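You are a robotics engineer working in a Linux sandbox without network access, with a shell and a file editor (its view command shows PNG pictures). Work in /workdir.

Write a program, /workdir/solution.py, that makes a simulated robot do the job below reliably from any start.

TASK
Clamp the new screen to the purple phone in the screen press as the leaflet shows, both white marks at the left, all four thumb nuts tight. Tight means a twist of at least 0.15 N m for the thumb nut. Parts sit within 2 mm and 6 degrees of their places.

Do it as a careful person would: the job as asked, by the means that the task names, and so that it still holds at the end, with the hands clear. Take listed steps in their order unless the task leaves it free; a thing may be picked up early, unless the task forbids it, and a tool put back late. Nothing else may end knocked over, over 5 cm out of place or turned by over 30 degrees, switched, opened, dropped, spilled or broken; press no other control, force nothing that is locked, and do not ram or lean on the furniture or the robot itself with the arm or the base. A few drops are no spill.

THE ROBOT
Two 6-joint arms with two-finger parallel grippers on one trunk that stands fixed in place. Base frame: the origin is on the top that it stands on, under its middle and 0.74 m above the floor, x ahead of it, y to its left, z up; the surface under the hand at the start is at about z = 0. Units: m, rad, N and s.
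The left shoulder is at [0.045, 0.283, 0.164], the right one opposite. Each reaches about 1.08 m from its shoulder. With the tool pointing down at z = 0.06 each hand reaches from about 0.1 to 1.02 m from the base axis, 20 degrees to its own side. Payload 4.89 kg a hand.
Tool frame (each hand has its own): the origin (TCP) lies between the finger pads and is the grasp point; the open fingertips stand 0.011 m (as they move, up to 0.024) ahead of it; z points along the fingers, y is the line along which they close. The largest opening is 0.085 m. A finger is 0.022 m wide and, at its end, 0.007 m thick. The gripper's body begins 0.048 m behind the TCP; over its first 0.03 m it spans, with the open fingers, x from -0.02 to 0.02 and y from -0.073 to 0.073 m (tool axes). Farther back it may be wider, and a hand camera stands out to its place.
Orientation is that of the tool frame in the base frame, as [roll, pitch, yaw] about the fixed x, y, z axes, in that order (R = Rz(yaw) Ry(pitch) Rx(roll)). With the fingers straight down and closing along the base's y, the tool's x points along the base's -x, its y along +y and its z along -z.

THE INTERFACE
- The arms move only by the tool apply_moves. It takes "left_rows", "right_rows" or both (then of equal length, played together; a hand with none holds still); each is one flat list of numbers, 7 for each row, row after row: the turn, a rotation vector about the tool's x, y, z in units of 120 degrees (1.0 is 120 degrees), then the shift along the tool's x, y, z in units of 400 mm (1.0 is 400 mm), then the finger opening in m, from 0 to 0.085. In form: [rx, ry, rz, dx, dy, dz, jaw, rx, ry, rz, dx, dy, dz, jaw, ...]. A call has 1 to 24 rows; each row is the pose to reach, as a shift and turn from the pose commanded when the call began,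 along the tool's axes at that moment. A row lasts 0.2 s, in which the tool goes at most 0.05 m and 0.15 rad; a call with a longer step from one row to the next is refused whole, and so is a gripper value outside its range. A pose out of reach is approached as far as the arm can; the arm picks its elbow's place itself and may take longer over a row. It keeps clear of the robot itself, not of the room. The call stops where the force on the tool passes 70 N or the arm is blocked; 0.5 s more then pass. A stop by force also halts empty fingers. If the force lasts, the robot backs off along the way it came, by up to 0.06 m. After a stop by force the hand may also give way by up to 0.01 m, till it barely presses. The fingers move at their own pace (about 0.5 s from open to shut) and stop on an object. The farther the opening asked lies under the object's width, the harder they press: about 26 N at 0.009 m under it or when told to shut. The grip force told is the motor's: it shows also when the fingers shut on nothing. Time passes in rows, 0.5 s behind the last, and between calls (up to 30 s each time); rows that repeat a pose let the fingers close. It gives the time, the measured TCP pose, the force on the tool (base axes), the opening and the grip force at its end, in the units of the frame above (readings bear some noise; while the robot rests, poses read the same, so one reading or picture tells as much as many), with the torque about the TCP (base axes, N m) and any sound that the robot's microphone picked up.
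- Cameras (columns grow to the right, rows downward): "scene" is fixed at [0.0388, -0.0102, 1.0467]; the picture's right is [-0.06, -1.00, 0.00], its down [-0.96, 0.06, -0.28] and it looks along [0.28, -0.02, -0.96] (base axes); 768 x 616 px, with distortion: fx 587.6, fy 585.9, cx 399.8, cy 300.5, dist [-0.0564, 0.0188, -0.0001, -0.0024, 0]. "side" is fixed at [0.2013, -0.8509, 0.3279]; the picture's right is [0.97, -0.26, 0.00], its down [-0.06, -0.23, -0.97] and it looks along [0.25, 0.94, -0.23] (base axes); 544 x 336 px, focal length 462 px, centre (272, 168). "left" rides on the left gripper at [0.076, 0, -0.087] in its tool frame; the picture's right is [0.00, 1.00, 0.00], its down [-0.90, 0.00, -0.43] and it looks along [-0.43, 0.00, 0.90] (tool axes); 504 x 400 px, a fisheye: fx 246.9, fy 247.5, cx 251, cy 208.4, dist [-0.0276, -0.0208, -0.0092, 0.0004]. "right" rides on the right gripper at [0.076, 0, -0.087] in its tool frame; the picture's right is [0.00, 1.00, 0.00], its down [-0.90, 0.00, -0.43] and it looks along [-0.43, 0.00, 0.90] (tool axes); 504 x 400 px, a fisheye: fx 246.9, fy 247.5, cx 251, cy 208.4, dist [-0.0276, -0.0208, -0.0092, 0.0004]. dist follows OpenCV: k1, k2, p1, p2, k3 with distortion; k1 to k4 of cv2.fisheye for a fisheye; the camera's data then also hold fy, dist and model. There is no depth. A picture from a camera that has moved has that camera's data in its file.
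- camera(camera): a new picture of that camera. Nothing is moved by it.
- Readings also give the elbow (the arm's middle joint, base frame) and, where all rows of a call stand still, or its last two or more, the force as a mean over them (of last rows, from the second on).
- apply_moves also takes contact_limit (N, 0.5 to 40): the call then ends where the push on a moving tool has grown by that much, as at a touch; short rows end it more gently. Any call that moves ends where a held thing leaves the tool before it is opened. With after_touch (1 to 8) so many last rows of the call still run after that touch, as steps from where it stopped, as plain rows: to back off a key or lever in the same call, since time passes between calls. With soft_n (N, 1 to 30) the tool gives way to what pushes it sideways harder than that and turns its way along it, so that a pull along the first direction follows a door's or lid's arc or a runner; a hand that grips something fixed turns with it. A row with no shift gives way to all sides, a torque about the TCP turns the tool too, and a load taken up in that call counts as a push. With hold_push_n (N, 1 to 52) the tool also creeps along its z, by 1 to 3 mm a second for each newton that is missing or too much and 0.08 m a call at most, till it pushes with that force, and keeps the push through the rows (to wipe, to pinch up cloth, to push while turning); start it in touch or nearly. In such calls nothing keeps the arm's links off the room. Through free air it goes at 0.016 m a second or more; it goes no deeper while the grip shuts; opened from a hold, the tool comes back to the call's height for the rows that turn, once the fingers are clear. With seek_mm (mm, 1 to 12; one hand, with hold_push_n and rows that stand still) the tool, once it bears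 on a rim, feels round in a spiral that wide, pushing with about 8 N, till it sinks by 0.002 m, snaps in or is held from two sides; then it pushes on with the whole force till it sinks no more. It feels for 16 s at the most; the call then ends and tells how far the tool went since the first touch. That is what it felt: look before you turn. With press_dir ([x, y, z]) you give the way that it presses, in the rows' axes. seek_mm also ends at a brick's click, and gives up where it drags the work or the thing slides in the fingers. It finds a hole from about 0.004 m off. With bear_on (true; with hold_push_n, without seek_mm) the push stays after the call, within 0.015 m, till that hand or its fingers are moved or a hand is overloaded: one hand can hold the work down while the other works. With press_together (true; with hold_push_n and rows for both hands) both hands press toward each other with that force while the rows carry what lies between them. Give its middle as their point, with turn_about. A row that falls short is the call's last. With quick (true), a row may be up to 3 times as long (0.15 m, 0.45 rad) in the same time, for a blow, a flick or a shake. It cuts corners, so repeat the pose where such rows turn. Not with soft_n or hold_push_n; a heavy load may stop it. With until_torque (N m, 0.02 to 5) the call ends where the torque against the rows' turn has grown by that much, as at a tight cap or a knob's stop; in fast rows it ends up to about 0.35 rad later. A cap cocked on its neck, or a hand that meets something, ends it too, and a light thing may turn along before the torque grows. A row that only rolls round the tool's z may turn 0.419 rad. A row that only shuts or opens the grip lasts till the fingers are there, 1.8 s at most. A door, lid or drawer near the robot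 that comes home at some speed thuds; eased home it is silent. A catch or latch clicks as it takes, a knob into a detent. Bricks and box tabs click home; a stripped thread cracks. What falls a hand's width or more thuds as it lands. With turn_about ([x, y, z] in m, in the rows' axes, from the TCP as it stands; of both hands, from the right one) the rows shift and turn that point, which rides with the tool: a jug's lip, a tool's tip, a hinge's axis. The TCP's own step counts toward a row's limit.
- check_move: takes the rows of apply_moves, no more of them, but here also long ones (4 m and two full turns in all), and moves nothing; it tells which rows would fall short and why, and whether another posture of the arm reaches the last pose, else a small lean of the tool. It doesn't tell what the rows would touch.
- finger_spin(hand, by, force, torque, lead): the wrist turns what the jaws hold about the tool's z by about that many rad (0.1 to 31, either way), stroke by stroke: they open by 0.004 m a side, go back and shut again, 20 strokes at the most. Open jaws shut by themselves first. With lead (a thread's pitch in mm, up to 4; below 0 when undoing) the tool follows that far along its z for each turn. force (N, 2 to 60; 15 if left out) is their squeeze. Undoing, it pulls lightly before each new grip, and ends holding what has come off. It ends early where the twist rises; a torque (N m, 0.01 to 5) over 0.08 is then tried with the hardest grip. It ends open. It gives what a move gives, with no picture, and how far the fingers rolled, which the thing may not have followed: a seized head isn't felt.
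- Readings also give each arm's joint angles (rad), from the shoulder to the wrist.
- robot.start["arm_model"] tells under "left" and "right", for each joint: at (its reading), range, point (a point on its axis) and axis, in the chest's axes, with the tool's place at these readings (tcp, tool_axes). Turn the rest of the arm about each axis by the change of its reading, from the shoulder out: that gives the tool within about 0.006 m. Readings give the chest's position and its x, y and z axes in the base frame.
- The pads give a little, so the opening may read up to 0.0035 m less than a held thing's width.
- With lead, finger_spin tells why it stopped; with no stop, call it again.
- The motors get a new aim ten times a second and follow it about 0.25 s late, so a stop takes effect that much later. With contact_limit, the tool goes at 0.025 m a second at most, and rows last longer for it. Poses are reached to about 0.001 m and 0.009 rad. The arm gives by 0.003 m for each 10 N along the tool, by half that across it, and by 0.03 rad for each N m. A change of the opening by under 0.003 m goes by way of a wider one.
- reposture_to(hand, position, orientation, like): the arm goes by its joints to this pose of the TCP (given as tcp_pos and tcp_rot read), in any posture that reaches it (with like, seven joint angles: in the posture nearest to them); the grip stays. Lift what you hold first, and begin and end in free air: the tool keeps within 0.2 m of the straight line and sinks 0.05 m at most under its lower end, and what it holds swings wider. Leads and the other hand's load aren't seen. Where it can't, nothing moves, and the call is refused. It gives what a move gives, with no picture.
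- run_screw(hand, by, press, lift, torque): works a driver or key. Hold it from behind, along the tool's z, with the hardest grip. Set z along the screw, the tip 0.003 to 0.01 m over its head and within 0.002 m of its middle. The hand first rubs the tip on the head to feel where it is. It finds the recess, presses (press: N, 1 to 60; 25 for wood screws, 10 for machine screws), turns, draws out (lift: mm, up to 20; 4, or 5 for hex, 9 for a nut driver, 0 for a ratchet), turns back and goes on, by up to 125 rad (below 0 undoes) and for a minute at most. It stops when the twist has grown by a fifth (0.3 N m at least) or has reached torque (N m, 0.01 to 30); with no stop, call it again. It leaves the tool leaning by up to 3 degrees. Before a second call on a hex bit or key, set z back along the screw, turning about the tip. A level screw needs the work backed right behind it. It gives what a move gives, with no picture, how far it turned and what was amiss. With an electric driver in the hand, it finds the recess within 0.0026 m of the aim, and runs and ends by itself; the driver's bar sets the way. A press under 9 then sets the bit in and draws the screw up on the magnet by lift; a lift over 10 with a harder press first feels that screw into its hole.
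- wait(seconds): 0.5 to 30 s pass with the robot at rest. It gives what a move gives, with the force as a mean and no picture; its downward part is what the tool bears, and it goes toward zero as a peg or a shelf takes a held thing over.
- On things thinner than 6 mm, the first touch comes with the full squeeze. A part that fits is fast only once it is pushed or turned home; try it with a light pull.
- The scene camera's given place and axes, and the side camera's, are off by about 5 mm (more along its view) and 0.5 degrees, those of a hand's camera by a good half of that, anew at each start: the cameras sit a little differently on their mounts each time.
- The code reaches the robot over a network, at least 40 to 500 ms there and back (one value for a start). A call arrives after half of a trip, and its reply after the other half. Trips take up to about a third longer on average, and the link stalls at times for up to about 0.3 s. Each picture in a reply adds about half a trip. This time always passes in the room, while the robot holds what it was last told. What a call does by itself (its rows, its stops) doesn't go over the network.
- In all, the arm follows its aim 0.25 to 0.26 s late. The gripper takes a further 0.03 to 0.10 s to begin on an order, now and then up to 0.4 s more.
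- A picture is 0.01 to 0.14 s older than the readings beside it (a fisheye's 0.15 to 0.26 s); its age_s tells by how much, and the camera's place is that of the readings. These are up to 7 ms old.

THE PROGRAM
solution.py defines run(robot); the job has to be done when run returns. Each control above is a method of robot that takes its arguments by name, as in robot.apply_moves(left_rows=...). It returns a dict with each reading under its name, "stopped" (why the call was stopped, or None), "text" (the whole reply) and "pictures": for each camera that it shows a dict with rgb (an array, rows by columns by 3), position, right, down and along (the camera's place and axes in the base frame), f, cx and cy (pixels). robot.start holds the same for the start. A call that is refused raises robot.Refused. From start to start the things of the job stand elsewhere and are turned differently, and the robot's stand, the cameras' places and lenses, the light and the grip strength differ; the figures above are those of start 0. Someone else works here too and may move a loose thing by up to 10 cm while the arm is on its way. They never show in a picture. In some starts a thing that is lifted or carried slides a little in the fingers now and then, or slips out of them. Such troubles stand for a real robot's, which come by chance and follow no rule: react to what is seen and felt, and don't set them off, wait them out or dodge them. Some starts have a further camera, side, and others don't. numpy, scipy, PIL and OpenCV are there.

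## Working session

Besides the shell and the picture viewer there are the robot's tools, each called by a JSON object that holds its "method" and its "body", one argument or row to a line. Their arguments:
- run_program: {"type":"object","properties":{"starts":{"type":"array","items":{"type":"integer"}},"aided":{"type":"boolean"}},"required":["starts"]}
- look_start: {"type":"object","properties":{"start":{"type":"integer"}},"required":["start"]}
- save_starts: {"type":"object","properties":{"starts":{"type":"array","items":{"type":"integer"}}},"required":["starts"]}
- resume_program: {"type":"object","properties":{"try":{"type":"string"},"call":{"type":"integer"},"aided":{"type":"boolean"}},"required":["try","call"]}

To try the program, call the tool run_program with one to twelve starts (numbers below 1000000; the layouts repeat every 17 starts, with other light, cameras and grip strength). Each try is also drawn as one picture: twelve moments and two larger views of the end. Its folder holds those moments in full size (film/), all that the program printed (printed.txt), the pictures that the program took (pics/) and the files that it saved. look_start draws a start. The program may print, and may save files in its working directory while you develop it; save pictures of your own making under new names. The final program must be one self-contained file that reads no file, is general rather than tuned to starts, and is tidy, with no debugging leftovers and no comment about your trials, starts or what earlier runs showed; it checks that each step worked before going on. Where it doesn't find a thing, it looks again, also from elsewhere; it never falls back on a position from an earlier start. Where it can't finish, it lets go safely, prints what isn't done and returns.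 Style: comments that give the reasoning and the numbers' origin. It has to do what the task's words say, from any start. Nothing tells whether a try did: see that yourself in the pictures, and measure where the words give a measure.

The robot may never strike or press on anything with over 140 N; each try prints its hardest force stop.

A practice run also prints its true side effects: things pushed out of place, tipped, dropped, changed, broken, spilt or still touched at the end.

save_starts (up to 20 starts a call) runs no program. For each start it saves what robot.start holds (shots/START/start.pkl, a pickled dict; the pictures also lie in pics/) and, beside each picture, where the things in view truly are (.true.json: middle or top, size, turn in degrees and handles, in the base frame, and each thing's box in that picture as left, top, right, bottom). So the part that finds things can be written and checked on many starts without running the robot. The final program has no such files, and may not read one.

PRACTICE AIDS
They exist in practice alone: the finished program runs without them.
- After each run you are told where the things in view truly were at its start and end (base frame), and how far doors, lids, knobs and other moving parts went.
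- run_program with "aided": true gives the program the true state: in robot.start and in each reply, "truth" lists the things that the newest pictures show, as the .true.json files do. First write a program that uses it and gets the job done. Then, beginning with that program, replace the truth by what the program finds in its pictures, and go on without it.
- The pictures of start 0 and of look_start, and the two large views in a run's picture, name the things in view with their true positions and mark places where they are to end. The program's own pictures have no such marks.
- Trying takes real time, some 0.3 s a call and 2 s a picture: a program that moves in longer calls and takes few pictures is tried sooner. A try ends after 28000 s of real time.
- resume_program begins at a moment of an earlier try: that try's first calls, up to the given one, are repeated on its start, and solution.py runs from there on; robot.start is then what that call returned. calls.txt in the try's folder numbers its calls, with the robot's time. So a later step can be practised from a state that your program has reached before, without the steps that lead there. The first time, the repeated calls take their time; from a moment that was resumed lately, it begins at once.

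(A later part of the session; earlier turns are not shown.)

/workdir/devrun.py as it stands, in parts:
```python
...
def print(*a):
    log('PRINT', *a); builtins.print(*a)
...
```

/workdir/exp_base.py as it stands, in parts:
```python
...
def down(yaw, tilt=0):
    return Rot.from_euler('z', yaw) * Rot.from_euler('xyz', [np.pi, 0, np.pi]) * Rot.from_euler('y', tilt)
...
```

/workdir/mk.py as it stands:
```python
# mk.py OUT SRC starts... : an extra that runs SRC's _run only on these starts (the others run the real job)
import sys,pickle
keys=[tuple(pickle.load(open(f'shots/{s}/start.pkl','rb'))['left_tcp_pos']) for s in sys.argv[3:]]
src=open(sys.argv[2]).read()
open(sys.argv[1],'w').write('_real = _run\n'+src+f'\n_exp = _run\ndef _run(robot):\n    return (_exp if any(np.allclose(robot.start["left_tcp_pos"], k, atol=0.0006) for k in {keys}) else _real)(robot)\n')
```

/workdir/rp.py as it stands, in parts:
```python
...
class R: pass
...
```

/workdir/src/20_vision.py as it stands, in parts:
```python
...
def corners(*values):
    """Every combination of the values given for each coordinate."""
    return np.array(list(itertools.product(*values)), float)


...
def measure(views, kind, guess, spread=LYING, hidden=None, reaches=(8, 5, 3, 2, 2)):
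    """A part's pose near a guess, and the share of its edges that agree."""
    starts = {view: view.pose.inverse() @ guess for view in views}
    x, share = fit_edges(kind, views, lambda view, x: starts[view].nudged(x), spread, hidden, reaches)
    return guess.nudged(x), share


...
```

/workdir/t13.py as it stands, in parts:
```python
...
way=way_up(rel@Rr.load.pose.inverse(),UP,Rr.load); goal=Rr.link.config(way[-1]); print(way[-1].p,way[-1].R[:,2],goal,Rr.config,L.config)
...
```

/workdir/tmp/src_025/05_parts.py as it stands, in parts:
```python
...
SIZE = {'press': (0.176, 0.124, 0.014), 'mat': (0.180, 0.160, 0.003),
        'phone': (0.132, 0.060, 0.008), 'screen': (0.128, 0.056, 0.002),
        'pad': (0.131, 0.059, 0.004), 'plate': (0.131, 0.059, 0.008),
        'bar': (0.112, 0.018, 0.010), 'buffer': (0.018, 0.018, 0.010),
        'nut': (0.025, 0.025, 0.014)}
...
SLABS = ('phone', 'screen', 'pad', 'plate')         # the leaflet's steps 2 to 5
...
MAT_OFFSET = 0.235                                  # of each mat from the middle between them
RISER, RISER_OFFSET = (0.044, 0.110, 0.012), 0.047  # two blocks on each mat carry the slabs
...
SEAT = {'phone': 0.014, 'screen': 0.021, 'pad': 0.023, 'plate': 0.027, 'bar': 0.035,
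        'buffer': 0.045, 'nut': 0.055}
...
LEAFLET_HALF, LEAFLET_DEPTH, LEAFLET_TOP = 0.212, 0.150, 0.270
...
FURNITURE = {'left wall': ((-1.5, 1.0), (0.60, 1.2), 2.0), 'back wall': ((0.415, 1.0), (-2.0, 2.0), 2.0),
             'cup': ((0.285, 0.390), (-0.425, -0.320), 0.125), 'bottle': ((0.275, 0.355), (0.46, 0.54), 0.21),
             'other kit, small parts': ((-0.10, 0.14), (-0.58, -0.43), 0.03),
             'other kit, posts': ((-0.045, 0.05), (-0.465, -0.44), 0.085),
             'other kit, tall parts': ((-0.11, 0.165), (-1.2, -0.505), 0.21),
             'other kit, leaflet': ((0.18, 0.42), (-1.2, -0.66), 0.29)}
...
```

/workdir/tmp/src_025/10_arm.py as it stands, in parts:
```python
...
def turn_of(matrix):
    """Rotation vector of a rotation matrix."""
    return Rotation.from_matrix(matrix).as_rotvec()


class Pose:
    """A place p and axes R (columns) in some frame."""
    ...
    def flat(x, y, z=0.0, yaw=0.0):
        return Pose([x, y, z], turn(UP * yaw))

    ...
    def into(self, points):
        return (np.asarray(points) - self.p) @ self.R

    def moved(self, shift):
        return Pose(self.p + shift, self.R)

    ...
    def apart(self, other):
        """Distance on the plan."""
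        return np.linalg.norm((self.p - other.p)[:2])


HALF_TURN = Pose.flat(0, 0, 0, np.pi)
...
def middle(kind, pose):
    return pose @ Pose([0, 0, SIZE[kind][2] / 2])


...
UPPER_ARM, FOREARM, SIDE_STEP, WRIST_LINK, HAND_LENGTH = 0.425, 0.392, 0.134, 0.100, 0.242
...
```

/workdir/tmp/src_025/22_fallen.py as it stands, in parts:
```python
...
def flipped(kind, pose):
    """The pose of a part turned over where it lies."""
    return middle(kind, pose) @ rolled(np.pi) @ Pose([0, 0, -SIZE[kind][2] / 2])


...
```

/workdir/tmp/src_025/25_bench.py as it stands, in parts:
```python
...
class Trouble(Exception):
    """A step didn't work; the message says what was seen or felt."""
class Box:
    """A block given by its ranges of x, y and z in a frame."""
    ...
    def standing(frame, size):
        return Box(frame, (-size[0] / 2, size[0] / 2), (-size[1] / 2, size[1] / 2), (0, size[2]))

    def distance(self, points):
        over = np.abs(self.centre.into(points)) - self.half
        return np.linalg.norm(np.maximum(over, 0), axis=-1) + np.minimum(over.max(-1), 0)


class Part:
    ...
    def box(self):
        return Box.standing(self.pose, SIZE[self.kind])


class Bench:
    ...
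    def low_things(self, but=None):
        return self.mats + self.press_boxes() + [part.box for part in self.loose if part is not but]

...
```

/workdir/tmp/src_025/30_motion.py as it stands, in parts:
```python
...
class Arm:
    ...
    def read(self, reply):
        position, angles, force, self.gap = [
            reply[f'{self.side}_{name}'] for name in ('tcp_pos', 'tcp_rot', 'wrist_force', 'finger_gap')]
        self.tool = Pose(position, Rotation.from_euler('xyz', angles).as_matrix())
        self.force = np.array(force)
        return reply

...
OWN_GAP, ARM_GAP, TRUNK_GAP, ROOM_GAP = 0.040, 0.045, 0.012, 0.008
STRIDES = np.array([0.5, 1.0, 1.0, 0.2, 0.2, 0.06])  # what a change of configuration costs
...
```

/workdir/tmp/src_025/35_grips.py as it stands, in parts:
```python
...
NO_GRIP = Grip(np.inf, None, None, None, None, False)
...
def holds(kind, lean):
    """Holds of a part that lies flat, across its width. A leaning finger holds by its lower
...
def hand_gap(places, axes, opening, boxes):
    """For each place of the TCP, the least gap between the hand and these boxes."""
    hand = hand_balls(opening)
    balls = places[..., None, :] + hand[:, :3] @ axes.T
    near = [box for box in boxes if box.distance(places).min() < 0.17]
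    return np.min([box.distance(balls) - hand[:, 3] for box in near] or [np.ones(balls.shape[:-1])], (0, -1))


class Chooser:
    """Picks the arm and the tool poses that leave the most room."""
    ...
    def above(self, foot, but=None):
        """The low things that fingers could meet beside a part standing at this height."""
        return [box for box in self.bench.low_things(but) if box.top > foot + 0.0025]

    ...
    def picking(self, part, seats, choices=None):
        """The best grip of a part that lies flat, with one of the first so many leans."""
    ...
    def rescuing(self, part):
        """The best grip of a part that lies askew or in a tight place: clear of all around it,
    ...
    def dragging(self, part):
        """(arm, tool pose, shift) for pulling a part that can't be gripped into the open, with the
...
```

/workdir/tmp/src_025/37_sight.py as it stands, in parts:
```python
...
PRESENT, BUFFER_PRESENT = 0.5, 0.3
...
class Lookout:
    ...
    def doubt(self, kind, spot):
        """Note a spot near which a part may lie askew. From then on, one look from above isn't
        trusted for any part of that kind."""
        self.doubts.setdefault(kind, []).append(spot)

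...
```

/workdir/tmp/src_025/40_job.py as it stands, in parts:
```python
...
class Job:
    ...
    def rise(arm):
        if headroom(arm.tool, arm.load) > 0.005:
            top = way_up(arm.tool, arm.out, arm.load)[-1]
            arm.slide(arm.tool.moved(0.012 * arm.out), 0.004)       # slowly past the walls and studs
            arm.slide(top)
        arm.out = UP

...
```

```bash
cd /workdir && n=$(grep -n "== fit pad" runs/025_start20/log.txt | head -1 | cut -d: -f1); sed -n "$n,$((n+28))p" runs/025_start20/log.txt | cut -c1-210; for d in runs/025_* runs/024_start6*; do echo $d; awk '/== fit pad/{f=1} f&&/gap=0.05[5-9]/{print; exit}' $d/log.txt | cut -c1-170; done
```

```text
== fit pad
  picking (0.1s) pad 0.18 right lean 0.00 roll -0.00 open 0.073 at [ 0.   0.  17.1] direct True
#173 t=338.9 apply l n=5  p=[258.8, 206.0, 142.8] r=[-3.135, -0.002, -1.382] F=[0.4, 0.3, -0.1] T=[0.01, 0.04, 0.0] gap=0.0707 0.2  {"left joints allow a turn about the tool's z of": [5.061, -0.873]}
#174 t=341.4 apply r n=9  p=[288.0, -180.9, 115.0] r=[-3.138, -0.005, -1.571] F=[-0.3, -0.4, 0.1] T=[0.02, 0.01, 0.02] gap=0.0729 0.1  {"right joints allow a turn about the tool's z of": [4.189, -1.745]}
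#175 t=342.6 wait r n=0 {'seconds': 0.5} p=[288.3, -180.7, 115.0] r=[3.142, -0.007, -1.567] F=[-0.9, 0.4, -0.2] T=[0.02, 0.0, 0.04] gap=0.0729 0.0  
#176 camera right pic 35
  notice (1.2s) nut[346, -51]1.00 plate[383, -185]0.74 pad[290, -185]0.99
  measure pad 0.01 d=[-0.0, 1.3, 0.0] [-0.0, -0.0, -2.0] share 1.00 at [288.2, -185.5, 12.0] 89.9 tilt 0.0 | true [-0.2, 0.5, -0.0] yaw -90.0 tilt 0
  picking (0.1s) pad 0.14 right lean -0.00 roll 0.00 open 0.073 at [-0.  -0.  17.1] direct True
#177 t=345.2 apply r n=1  p=[288.5, -185.1, 115.0] r=[-3.137, 0.002, -1.576] F=[0.5, 0.3, 0.2] T=[0.02, 0.0, -0.02] gap=0.0729 0.0  {"right joints allow a turn about the tool's z of": [4.189, -1.745]}
#178 t=349.1 apply r n=16 {'contact_limit': 6} p=[287.3, -186.7, 39.6] r=[3.14, 0.005, -1.576] F=[-0.5, 0.4, 0.0] T=[0.01, 0.03, -0.02] gap=0.0729 0.0  {"right joints allow a turn about the tool's z of": [4.189
#179 t=350.1 apply r n=1  p=[288.4, -185.0, 38.6] r=[3.14, 0.005, -1.576] F=[0.8, 1.0, -0.5] T=[0.0, 0.0, 0.02] gap=0.0729 0.1  {"right joints allow a turn about the tool's z of": [4.189, -1.745]}
#180 t=351.2 apply r n=2 {'contact_limit': 6} p=[288.2, -184.9, 32.1] r=[-3.141, -0.009, -1.567] F=[0.3, -0.2, 0.0] T=[0.0, 0.0, -0.02] gap=0.0729 0.0  {"right joints allow a turn about the tool's z of": [4.189
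#181 t=353.0 apply r n=2  p=[288.6, -184.7, 33.8] r=[3.133, -0.007, -1.567] F=[0.0, -0.3, 7.0] T=[-0.02, 0.14, -0.01] gap=0.0583 31.8  {"right joints allow a turn about the tool's z of": [4.189, -1.745]}
#182 t=354.2 wait r n=0 {'seconds': 0.5} p=[288.6, -184.6, 33.8] r=[3.133, -0.007, -1.567] F=[-1.2, 0.1, 6.4] T=[0.01, 0.13, 0.04] gap=0.0583 31.9  
#183 camera right pic 36
  measure pad 0.002 d=[1.1, 0.0, 0.9] [0.0, 4.0, -2.0] share 0.86 at [288.4, -184.3, 12.9] 90.1 tilt 0.8 | true [-0.4, -0.7, 0.1] yaw -90.0 tilt 2
  measure pad 0.008 d=[1.0, -0.0, 1.7] [-4.0, -1.0, -6.0] share 1.00 at [288.4, -184.4, 13.7] 89.9 tilt 0.4 | true [-0.5, -0.6, -0.7] yaw -90.0 tilt 2
#184 t=356.0 apply r n=3  p=[287.6, -186.0, 39.7] r=[3.135, -0.002, -1.567] F=[-2.8, -0.6, 6.7] T=[0.02, 0.08, 0.01] gap=0.0 21.8 stopped in row 3 (right hand): the held thing left the tool; the commanded pose 
PRINT Trouble: the pad slipped out of the fingers
== recover 
#185 t=357.1 apply r n=3  p=[287.4, -185.4, 41.1] r=[3.135, -0.004, -1.567] F=[-0.4, -0.2, 0.7] T=[0.02, 0.01, -0.05] gap=0.0 23.4 stopped in row 3 (right hand): the held thing left the tool; the commanded pose
#186 t=358.6 apply r n=4  p=[287.8, -185.5, 114.5] r=[3.137, -0.002, -1.568] F=[0.0, -0.4, -0.3] T=[0.01, -0.01, 0.01] gap=0.0 23.1  {"right joints allow a turn about the tool's z of": [4.189, -1.745]}
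== fit pad
#187 t=359.8 apply r n=1  p=[287.2, -186.0, 119.4] r=[3.14, 0.002, -1.567] F=[0.0, 0.6, -0.2] T=[0.0, 0.01, 0.03] gap=0.0853 0.1  {"right joints allow a turn about the tool's z of": [4.189, -1.745]}
#188 t=361.0 wait r n=0 {'seconds': 0.5} p=[287.2, -186.0, 119.3] r=[3.14, 0.002, -1.567] F=[-0.3, 0.5, -1.0] T=[-0.01, 0.01, -0.02] gap=0.0853 0.0  
#189 camera right pic 37
#190 t=364.8 apply r n=13  p=[287.8, -186.1, 121.4] r=[3.14, 0.002, -0.003] F=[-0.9, -0.5, 0.0] T=[-0.01, -0.01, -0.01] gap=0.0853 0.0  {"right joints allow a turn about the tool's z of": [5.76, -0.175]}
#191 t=366.0 wait r n=0 {'seconds': 0.5} p=[287.8, -186.1, 121.4] r=[3.14, 0.002, -0.007] F=[-0.7, -0.8, 0.8] T=[0.01, -0.06, -0.03] gap=0.0853 0.0  
runs/025_start17
runs/025_start20
#181 t=353.0 apply r n=2  p=[288.6, -184.7, 33.8] r=[3.133, -0.007, -1.567] F=[0.0, -0.3, 7.0] T=[-0.02, 0.14, -0.01] gap=0.0583 31.8  {"right joints allow a turn about t
runs/025_start22
runs/025_start26
#255 t=467.2 apply r n=2  p=[287.4, -182.6, 31.3] r=[-3.142, 0.005, 1.478] F=[-0.1, -1.4, 2.8] T=[-0.02, -0.02, -0.01] gap=0.0594 33.5  {"right joints allow a turn about 
runs/025_start35
#215 t=446.7 apply l n=2  p=[238.0, -234.7, 30.7] r=[-3.136, 0.002, 1.569] F=[0.3, 0.3, 0.3] T=[-0.02, 0.01, 0.0] gap=0.0595 20.4  {"left joints allow a turn about the to
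runs/025_start70
#139 t=248.1 apply l n=2  p=[286.2, -282.6, 31.8] r=[3.138, 0.002, 1.574] F=[-1.0, 0.1, 0.6] T=[0.02, -0.01, 0.0] gap=0.059 22.9  {"left joints allow a turn about the too
runs/025_start72
#98 t=212.8 apply l n=2  p=[286.7, 114.9, 30.8] r=[3.14, -0.005, 1.531] F=[-0.4, -1.1, 0.1] T=[0.01, -0.02, -0.03] gap=0.0593 39.8  {"left joints allow a turn about the t
runs/025_start74
#119 t=218.5 apply r n=2  p=[290.5, -185.3, 30.6] r=[-3.142, -0.001, -1.622] F=[0.5, 0.4, 0.2] T=[0.01, 0.01, -0.03] gap=0.0591 25.8  {"right joints allow a turn about th
runs/025_start75
#96 t=206.4 apply l n=2  p=[238.1, 109.4, 31.1] r=[3.141, -0.005, -1.56] F=[0.1, -0.8, 0.0] T=[0.02, -0.01, 0.01] gap=0.0593 21.7  {"left joints allow a turn about the to
runs/025_start76
#127 t=244.9 apply r n=2  p=[289.2, -189.8, 31.6] r=[3.138, -0.001, 1.504] F=[0.2, 0.0, 0.6] T=[0.0, -0.02, 0.0] gap=0.0595 39.7  {"right joints allow a turn about the to
runs/025_start82
#102 t=184.8 apply r n=2  p=[288.5, -185.3, 31.1] r=[-3.142, -0.004, -1.573] F=[-0.3, 0.0, 1.5] T=[0.04, 0.05, 0.02] gap=0.0596 27.6  {"right joints allow a turn about th
runs/025_start84
#96 t=187.1 apply l n=2  p=[288.8, -85.3, 30.6] r=[-3.14, -0.002, -1.574] F=[0.6, -0.3, 0.7] T=[-0.01, -0.01, 0.02] gap=0.0596 27.9  {"left joints allow a turn about the 
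runs/024_start61
#90 t=218.2 apply l n=2  p=[237.8, -234.6, 30.8] r=[-3.138, -0.002, 1.573] F=[0.3, -0.1, -0.5] T=[0.0, -0.04, 0.0] gap=0.0591 25.9  {"left joints allow a turn about the t
runs/024_start62
#98 t=212.0 apply l n=2  p=[283.9, -280.1, 31.3] r=[-3.137, -0.007, 1.525] F=[-0.2, 0.4, 1.2] T=[-0.01, 0.02, 0.0] gap=0.0595 34.5  {"left joints allow a turn about the t
runs/024_start63
#89 t=197.9 apply l n=2  p=[237.9, -135.2, 31.1] r=[-3.141, -0.002, -1.567] F=[-0.3, -0.1, 0.7] T=[-0.01, 0.0, -0.01] gap=0.0595 39.3  {"left joints allow a turn about th
runs/024_start64
#89 t=204.5 apply l n=2  p=[238.1, -135.3, 32.0] r=[3.14, 0.0, -1.572] F=[-0.3, 0.9, 0.2] T=[0.01, -0.03, 0.02] gap=0.0592 40.6  {"left joints allow a turn about the tool
runs/024_start66
#85 t=175.3 apply r n=2  p=[288.6, -178.5, 31.2] r=[3.141, 0.0, -1.438] F=[0.2, 0.7, -1.0] T=[0.04, 0.03, -0.01] gap=0.0592 25.1  {"right joints allow a turn about the to
runs/024_start67
#102 t=240.0 apply l n=2  p=[288.1, -84.9, 31.1] r=[-3.141, 0.0, -1.57] F=[-0.7, 0.5, 0.2] T=[0.03, -0.02, -0.01] gap=0.059 29.6  {"left joints allow a turn about the too
```

```bash
cd /workdir && cat > ed.py <<'E'
def sub(f,a,b):
    f='/workdir/src/'+[n for n in __import__('os').listdir('/workdir/src') if n.startswith(f)][0]
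    s=open(f).read(); assert s.count(a)==1,(f,a,s.count(a)); open(f,'w').write(s.replace(a,b))
E
python3 - <<'E'
from ed import sub
# A
sub('25','''        self.frame = frame
        self.furniture = [Box(frame, xs, ys, (0, height)) for xs, ys, height in FURNITURE.values()]
        # An unseen''','''        # An unseen''')
sub('25','''        self.furniture.append(Box(sheet, (0, 0.12), (-half, half), (0, np.hypot(LEAFLET_DEPTH, LEAFLET_TOP))))
        self.mats = [Box.standing(frame.moved([0, y, 0]), SIZE['mat']) for y in (-MAT_OFFSET, MAT_OFFSET)]
        self.risers = frame.p + corners((-RISER_OFFSET, RISER_OFFSET), (-MAT_OFFSET, MAT_OFFSET), [0])
        self.mats += [Box.standing(Pose(spot), RISER) for spot in self.risers]
        self.press = None
        self.loose = []                             # parts, in the base frame
        self.fitted = []                            # parts, in the press's frame
''','''        self.leaflet = Box(sheet, (0, 0.12), (-half, half), (0, np.hypot(LEAFLET_DEPTH, LEAFLET_TOP)))
        self.press = None
        self.loose = []                             # parts, in the base frame
        self.fitted = []                            # parts, in the press's frame
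        self.place(frame)

    def place(self, frame):
        """Set the middle between the mats, and with it all that keeps its place by them."""
        self.frame = frame
        self.furniture = [Box(frame, xs, ys, (0, height)) for xs, ys, height in FURNITURE.values()] + [self.leaflet]
        self.risers = frame.p + corners((-RISER_OFFSET, RISER_OFFSET), (-MAT_OFFSET, MAT_OFFSET), [0])
        self.mats = ([Box.standing(frame.moved([0, y, 0]), SIZE['mat']) for y in (-MAT_OFFSET, MAT_OFFSET)]
                     + [Box.standing(Pose(spot), RISER) for spot in self.risers])
''')
sub('37','''        """View the empty press from three sides. That sets the arm's camera right, and the first
        time it also tells on which side the press's label is."""''','''        """View the empty press from three sides. That sets the arm's camera right, places the mats
        to 2 mm, and the first time it also tells on which side the press's label is."""''')
sub('37','''        self.bench.press, self.label_known = press if contrast > 0 else press @ HALF_TURN, True
''','''        self.bench.press, self.label_known = press if contrast > 0 else press @ HALF_TURN, True
        frame, share = measure(views, 'mats', self.bench.frame, UNTURNED, reaches=(14, 10, 6, 3, 2))
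        if share > PRESENT:
            self.bench.place(frame)
''')
sub('37',"PRESS_AT_REST = (","UNTURNED = (0.01, 0.01, 1e-5, 1e-5, 1e-5, 1e-5)\nPRESS_AT_REST = (")
# B
sub('35','''        gap = hand_gap(pose.p, pose.R, opening, low)
        if part.examined and gap < -0.001:
''','''        # As they shut, the fingertips also come 4 mm farther down.
        gap = min(hand_gap(pose.p, pose.R, width, low) for width in (opening, SIZE[part.kind][1]))
        if part.examined and gap < -0.001:
''')
# C, D
sub('35','''        things = self.bench.low_things(part) + [Box(self.bench.frame, (-1, 1), (-1, 1), (-1, 0))]
''','''        things = self.bench.low_things(part) + [self.bench.leaflet, Box(self.bench.frame, (-1, 1), (-1, 1), (-1, 0))]
''')
sub('35','''            shut = hand_gap(places, axes, size, things)
''','''            weakness += 5 * (kind == 'screen' and abs(axes[2, 0]) < 0.5) * (pads[:, 2] < 0.003)    # see leans_for
            shut = hand_gap(places, axes, size, things)
''')
sub('35','''        things = self.bench.low_things(part)
        body =''','''        things = self.bench.low_things(part) + [self.bench.leaflet]
        body =''')
sub('30','''        room = [(box.distance(centres[:, moving]) - radii[moving]).min(1) - ROOM_GAP for box in self.bench.furniture]
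''','''        # The fingertips may go right up to the furniture, since down there they feel their way.
        reach = radii[moving] + np.where(centres[:, moving, 2] > 0.04, ROOM_GAP, -0.002)
        room = [(box.distance(centres[:, moving]) - reach).min(1) for box in self.bench.furniture]
''')
# E
sub('30','''class Planner:
    def __init__(self, bench, arms):
        self.bench, self.arms = bench, arms
''','''def repeats(records, arm, pose, distance, angle):
    """How many of the records (arm, tool pose) are of this arm and near this pose."""
    return sum(other is arm and tried.apart(pose) < distance and np.linalg.norm(turn_of(tried.R.T @ pose.R)) < angle
               for other, tried in records)


class Planner:
    def __init__(self, bench, arms):
        self.bench, self.arms = bench, arms
        self.dead_ends = []                         # (arm, tool pose) to which no way was found
''')
sub('30','''        return (30 * max(0.025 - slack, 0) + 200 * (max(-slack, 0) + max(0.004 - gap, 0))
                + np.arccos(min(-poses[0].R[2, 2], 1)) + 3 * max(across - 0.12, 0)
                + 0.4 * np.linalg.norm((configs[-1] - arm.config) * STRIDES))
''','''        # Within 0.33 m of the other arm's foot, its shoulder may be unable to make way.
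        crowding = 0.33 - min(poses[-1].moved(-back * poses[-1].R[:, 2]).apart(Pose(self.other(arm).link.base))
                              for back in (0, HAND_LENGTH))
        return (30 * max(0.025 - slack, 0) + 200 * (max(-slack, 0) + max(0.004 - gap, 0))
                + np.arccos(min(-poses[0].R[2, 2], 1)) + 3 * max(across - 0.12, 0) + 10 * max(crowding, 0)
                + 0.4 * np.linalg.norm((configs[-1] - arm.config) * STRIDES)
                + 3 * repeats(self.dead_ends, arm, poses[-1], 0.08, 0.8))
''')
sub('30','''        if route is None:
            raise Trouble(f'no clear way''','''        if route is None:
            self.dead_ends.append((arm, pose))
            raise Trouble(f'no clear way''')
sub('35','''        return sum(other is arm and tried.apart(pose) < 0.02 and np.linalg.norm(turn_of(tried.R.T @ pose.R)) < 0.5
                   for other, tried in self.failed)
''','''        return repeats(self.failed, arm, pose, 0.02, 0.5)
''')
sub('40','TRIES = 8','TRIES = 12')
sub('40','''        self.tight = False

''','''        self.misses = 0                             # grips in a row that didn't take hold
        self.tight = False

''')
sub('40','''        arm, touch, shift = plan
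''','''        (arm, touch, shift), self.misses = plan, 0
''')
sub('40','''        self.lookout.doubt(part.kind, part.pose.p + (plan[2] if plan else 0))
        if plan is None:
            raise Trouble(f'no arm can reach the {part.kind}')
        (arm, touch, shift), self.misses = plan, 0
''','''        self.misses = 0
        self.lookout.doubt(part.kind, part.pose.p + (plan[2] if plan else 0))
        if plan is None:
            raise Trouble(f'no arm can reach the {part.kind}')
        arm, touch, shift = plan
''')
sub('40','''        been examined, or measured from about where that grip begins."""''','''        been examined, or measured from about where that grip begins. After two misses the grip
        is chosen with more care, and after four the part is first pulled to another place."""''')
sub('40','''            grip = NO_GRIP if part.askew else self.chooser.picking(part, self.seats(kind))
            if grip is NO_GRIP and part.examined:
''','''            grip = NO_GRIP if part.askew or self.misses >= 2 else self.chooser.picking(part, self.seats(kind))
            if grip is NO_GRIP and part.examined and self.misses < 4:
''')
sub('40','''        arm, kind, goal = grip.arm, part.kind, part.pose @ grip.hold
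        try:''','''        arm, kind, goal = grip.arm, part.kind, part.pose @ grip.hold
        self.misses += 1
        try:''')
sub('40','''            raise Trouble(f'the {kind} is wedged')
        self.rise(arm)
''','''            raise Trouble(f'the {kind} is wedged')
        self.misses = 0
        self.rise(arm)
''')
# F
sub('35',"""# enough to clear what it is set on. The tips are rounded off over 2 mm, so they hold the 2 mm
# screen safely only from below its underside, which its riser allows.
TIP_HEIGHT = {'phone': 0.0015, 'screen': -0.002, 'pad': 0.0,""","""# enough to clear what it is set on. The tips are rounded off over 2 mm, so they hold the thin
# screen and pad safely only from below their undersides, which the risers allow.
TIP_HEIGHT = {'phone': 0.0015, 'screen': -0.002, 'pad': -0.001,""")
sub('40',"""# the phone before the screen does; a bar""","""# the phone before the screen or pad does; a bar""")
sub('40',"HOME = {'screen': 0.006, ","HOME = {'screen': 0.006, 'pad': 0.003, ")
E
cat > t17.py <<'E'
exec(open('/workdir/rp.py').read())
def gf(part,r):
    if r.arm is None: return 'none'
    g = part.pose @ r.hold; u = g.R[2]
    return f'{r.cost:.2f} {r.arm.side} lean {np.arctan2(u[0], -u[2]):.2f} roll {-np.arcsin(u[1]):.2f} open {r.opening:.3f} at {np.round(g.into(middle(part.kind, part.pose).p) * 1000, 1)} tcp {np.round(g.p*1000,1)} direct {r.direct}'
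def world(frame,leaf,press):
    r=R(); r.start=dict(left_tcp_pos=[.45,.25,.2],left_tcp_rot=[-3.135,-0.003,3.1],left_wrist_force=[0,0,0],left_finger_gap=.085,right_tcp_pos=[.45,-.25,.2],right_tcp_rot=[-3.133,0,3.1],right_wrist_force=[0,0,0],right_finger_gap=.085)
    arms=[Arm(r,'left'),Arm(r,'right')]; b=Bench(Pose([*frame,0]),Pose.flat(*leaf[:2],0,np.radians(leaf[2]))); b.press=Pose.flat(*press[:2],0,np.radians(press[2])); pl=Planner(b,arms); return arms,b,pl,Chooser(b,pl)
if __name__=='__main__':
  arms,b,pl,ch=world((.335,.051),(.519,.014,-1.4),(.357,.058,-98)); b.fitted=[Part('phone',Pose.flat(0,0,.014))]
  for x in (.453,.4555,.458,.461,.465,.47):
    p=Part('screen',Pose.flat(x,.231,-.0003,-np.pi/2)); p.examined=True; b.loose=[p]
    h=next(holds('screen',.55)); g=p.pose@h
    print(x,[round(float(hand_gap(g.p,g.R,w,ch.above(0,p)))*1000,1) for w in (.07,.056)],gf(p,ch.picking(p,[b.press@Pose.flat(0,0,.021)])),'|',gf(p,ch.rescuing(p)))
  d=ch.dragging(p); print(d[0].side,d[1].p,d[2])
  arms,b,pl,ch=world((.335,.051),(.543,.049,-1.4),(.361,.06,-106))
  b.fitted=[Part(k,Pose.flat(0,0,SEAT[k])) for k in SLABS]
  for x in (.5368,.532,.54):
   for flip in (1,0):
    pose=Pose.flat(x,.109,0,1.0); p=Part('nut',flipped('nut',pose) if flip else pose); p.examined=True; b.loose=[p]
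    seats=[b.press@s for s in b.seats('nut')]
    d=ch.dragging(p)
    print(x,flip,'' if flip else gf(p,ch.picking(p,seats)),'|',gf(p,ch.rescuing(p)),'|',d and (d[0].side,d[1].p*1000,d[2]))
E
export OMP_NUM_THREADS=1; timeout 500 python3 t17.py; timeout 200 python3 t13.py
```

```text
0.453 [0.4, -2.8] none | 3.32 left lean 0.70 roll -0.00 open 0.070 at [-31.9  -0.   -1. ] tcp [453.  205.9  20.5] direct False
0.4555 [0.4, -2.8] none | 3.38 left lean -0.80 roll -0.00 open 0.070 at [29.9  0.  -3.2] tcp [455.5 207.9  19.9] direct False
0.458 [0.4, -2.2] none | 3.38 left lean -0.80 roll -0.00 open 0.070 at [29.9  0.  -3.2] tcp [458.  207.9  19.9] direct False
0.461 [0.4, 0.3] 3.37 left lean 0.55 roll -0.00 open 0.070 at [-7.3  0.  20.3] tcp [461.  235.4  21.8] direct True | 2.88 left lean 0.70 roll -0.00 open 0.070 at [-9.   0.  18.3] tcp [461.  235.9  20.5] direct False
0.465 [0.7, 4.2] 3.39 left lean 0.55 roll -0.00 open 0.070 at [-7.3  0.  20.3] tcp [465.  235.4  21.8] direct True | 2.94 left lean 0.70 roll -0.00 open 0.070 at [-9.   0.  18.3] tcp [465.  235.9  20.5] direct False
0.47 [3.7, 9.1] 2.88 left lean 0.55 roll -0.00 open 0.070 at [-7.3  0.  20.3] tcp [470.  235.4  21.8] direct True | 3.03 left lean 0.70 roll -0.00 open 0.070 at [-9.   0.  18.3] tcp [470.  235.9  20.5] direct False
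left [0.47 0.23 0.03] [-0.01  0.03  0.  ]
0.5368 1  | 7.76 right lean 0.92 roll -0.00 open 0.039 at [ 0.  -0.  22.5] tcp [521.7 118.7  20.6] direct False | ('left', array([536.8, 109. ,  37.9]), array([-0.03,  0.01,  0.  ]))
0.5368 0 4.36 left lean -0.55 roll -0.00 open 0.039 at [ 6.  -0.  22.4] tcp [530.3 110.2  29.2] direct False | 1.57 left lean 0.00 roll -0.00 open 0.039 at [-5. -0. 17.] tcp [531.9 109.9  24. ] direct False | ('left', array([536.8, 109. ,  37.9]), array([-0.03,  0.01,  0.  ]))
0.532 1  | 7.17 right lean 0.92 roll -0.00 open 0.039 at [-5.  -0.  22.5] tcp [519.5 117.   24.6] direct False | ('left', array([532. , 109. ,  37.9]), array([-0.02,  0.02,  0.  ]))
0.532 0 0.82 left lean 0.00 roll -0.00 open 0.039 at [ 0.  0. 20.] tcp [532. 109.  27.] direct True | 1.28 left lean 0.00 roll -0.00 open 0.039 at [ 0.  0. 17.] tcp [532. 109.  24.] direct False | ('left', array([532. , 109. ,  37.9]), array([-0.02,  0.02,  0.  ]))
0.54 1  | 9.67 left lean 0.70 roll -0.00 open 0.039 at [-0.   0.  22.5] tcp [525.7 111.6  24.2] direct False | ('left', array([540. , 109. ,  37.9]), array([-0.03,  0.01,  0.  ]))
0.54 0 4.69 left lean 0.80 roll -0.00 open 0.039 at [-6.2 -0.  23.2] tcp [527.9 106.4  27.6] direct False | 1.70 left lean 0.00 roll -0.00 open 0.039 at [-9. -0. 20.] tcp [531.1 110.6  27. ] direct False | ('left', array([540. , 109. ,  37.9]), array([-0.03,  0.01,  0.  ]))
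[0.64 0.29 0.06] [0.58 0.29 0.  ]
[0.61 0.29 0.2 ] [ 0.8  -0.   -0.61] [ 0.93  0.71  0.12 -0.66  2.27 -2.46] [1.04 0.61 0.16 0.39 2.29 2.11] [ 0.35  0.38  0.64  0.01  1.57 -1.1 ]
slack (array([0.11]), array([0.04])) (array([0.11]), array([0.04])) (array([0.09]), array([0.04]))
[[ 1.04  0.61  0.16  0.39  2.29  2.11]
 [ 1.13  0.64  0.2  -0.66  2.27 -2.46]
 [ 0.93  0.71  0.12 -0.66  2.27 -2.46]]
[[ 1.04  0.61  0.16  0.39  2.29  2.11]
 [ 1.13  0.64  0.2  -0.66  2.27 -2.46]
 [ 0.93  0.71  0.12 -0.66  2.27 -2.46]]
[]
25 52 0.18527905341966416 [0.4  0.05 0.33] [0.42 0.12 0.55]
```

```bash
cd /workdir && grep -n -A14 "def tighten(" tmp/src_024/40_job.py; grep -n -A10 "def tighten(" src/40_job.py; python3 mk.py tmp/x.py e9.py 17 22 26 && ./build.sh dev tmp/x.py
```

```text
383:    def tighten(self, seat, torque):
384-        """Twist a nut to the torque. Gives the angle that this took."""
385-        arm, hold, _ = self.stand_over('nut', seat)
386-        self.go_down(arm, self.bench.press @ seat.moved(0.0005 * UP) @ hold, 0.016)
387-        angle, resisted = self.spin(arm, 18, torque)
388-        self.rise(arm)
389-        if not resisted:
390-            raise Trouble('a nut turns without getting tight')
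391-        return angle
392-
393-    def tighten_all(self):
394-        """Crosswise and by stages, so that the screen is pressed evenly. Tightening one nut
395-        eases others, so up to three more rounds follow, till none of them turns any more."""
396-        seats = [Pose.flat(*STUDS[k], SEAT['nut']) for k in (0, 3, 1, 2)]
397-        for torque in STAGES + (PROOF,) * 3:
418:    def tighten(self, seat, torque):
419-        """Twist a nut to the torque. Gives the angle that this took."""
420-        nut = self.fitted('nut', seat)
421-        arm, hold = self.stand_over(nut)
422-        self.go_down(arm, self.bench.press @ nut.pose.moved(0.0005 * UP) @ hold, 0.016)
423-        angle, resisted = self.spin(arm, 18, torque)
424-        self.rise(arm)
425-        if not resisted:
426-            raise Trouble('a nut turns without getting tight')
427-        return angle
428-
2563 solution.py
```

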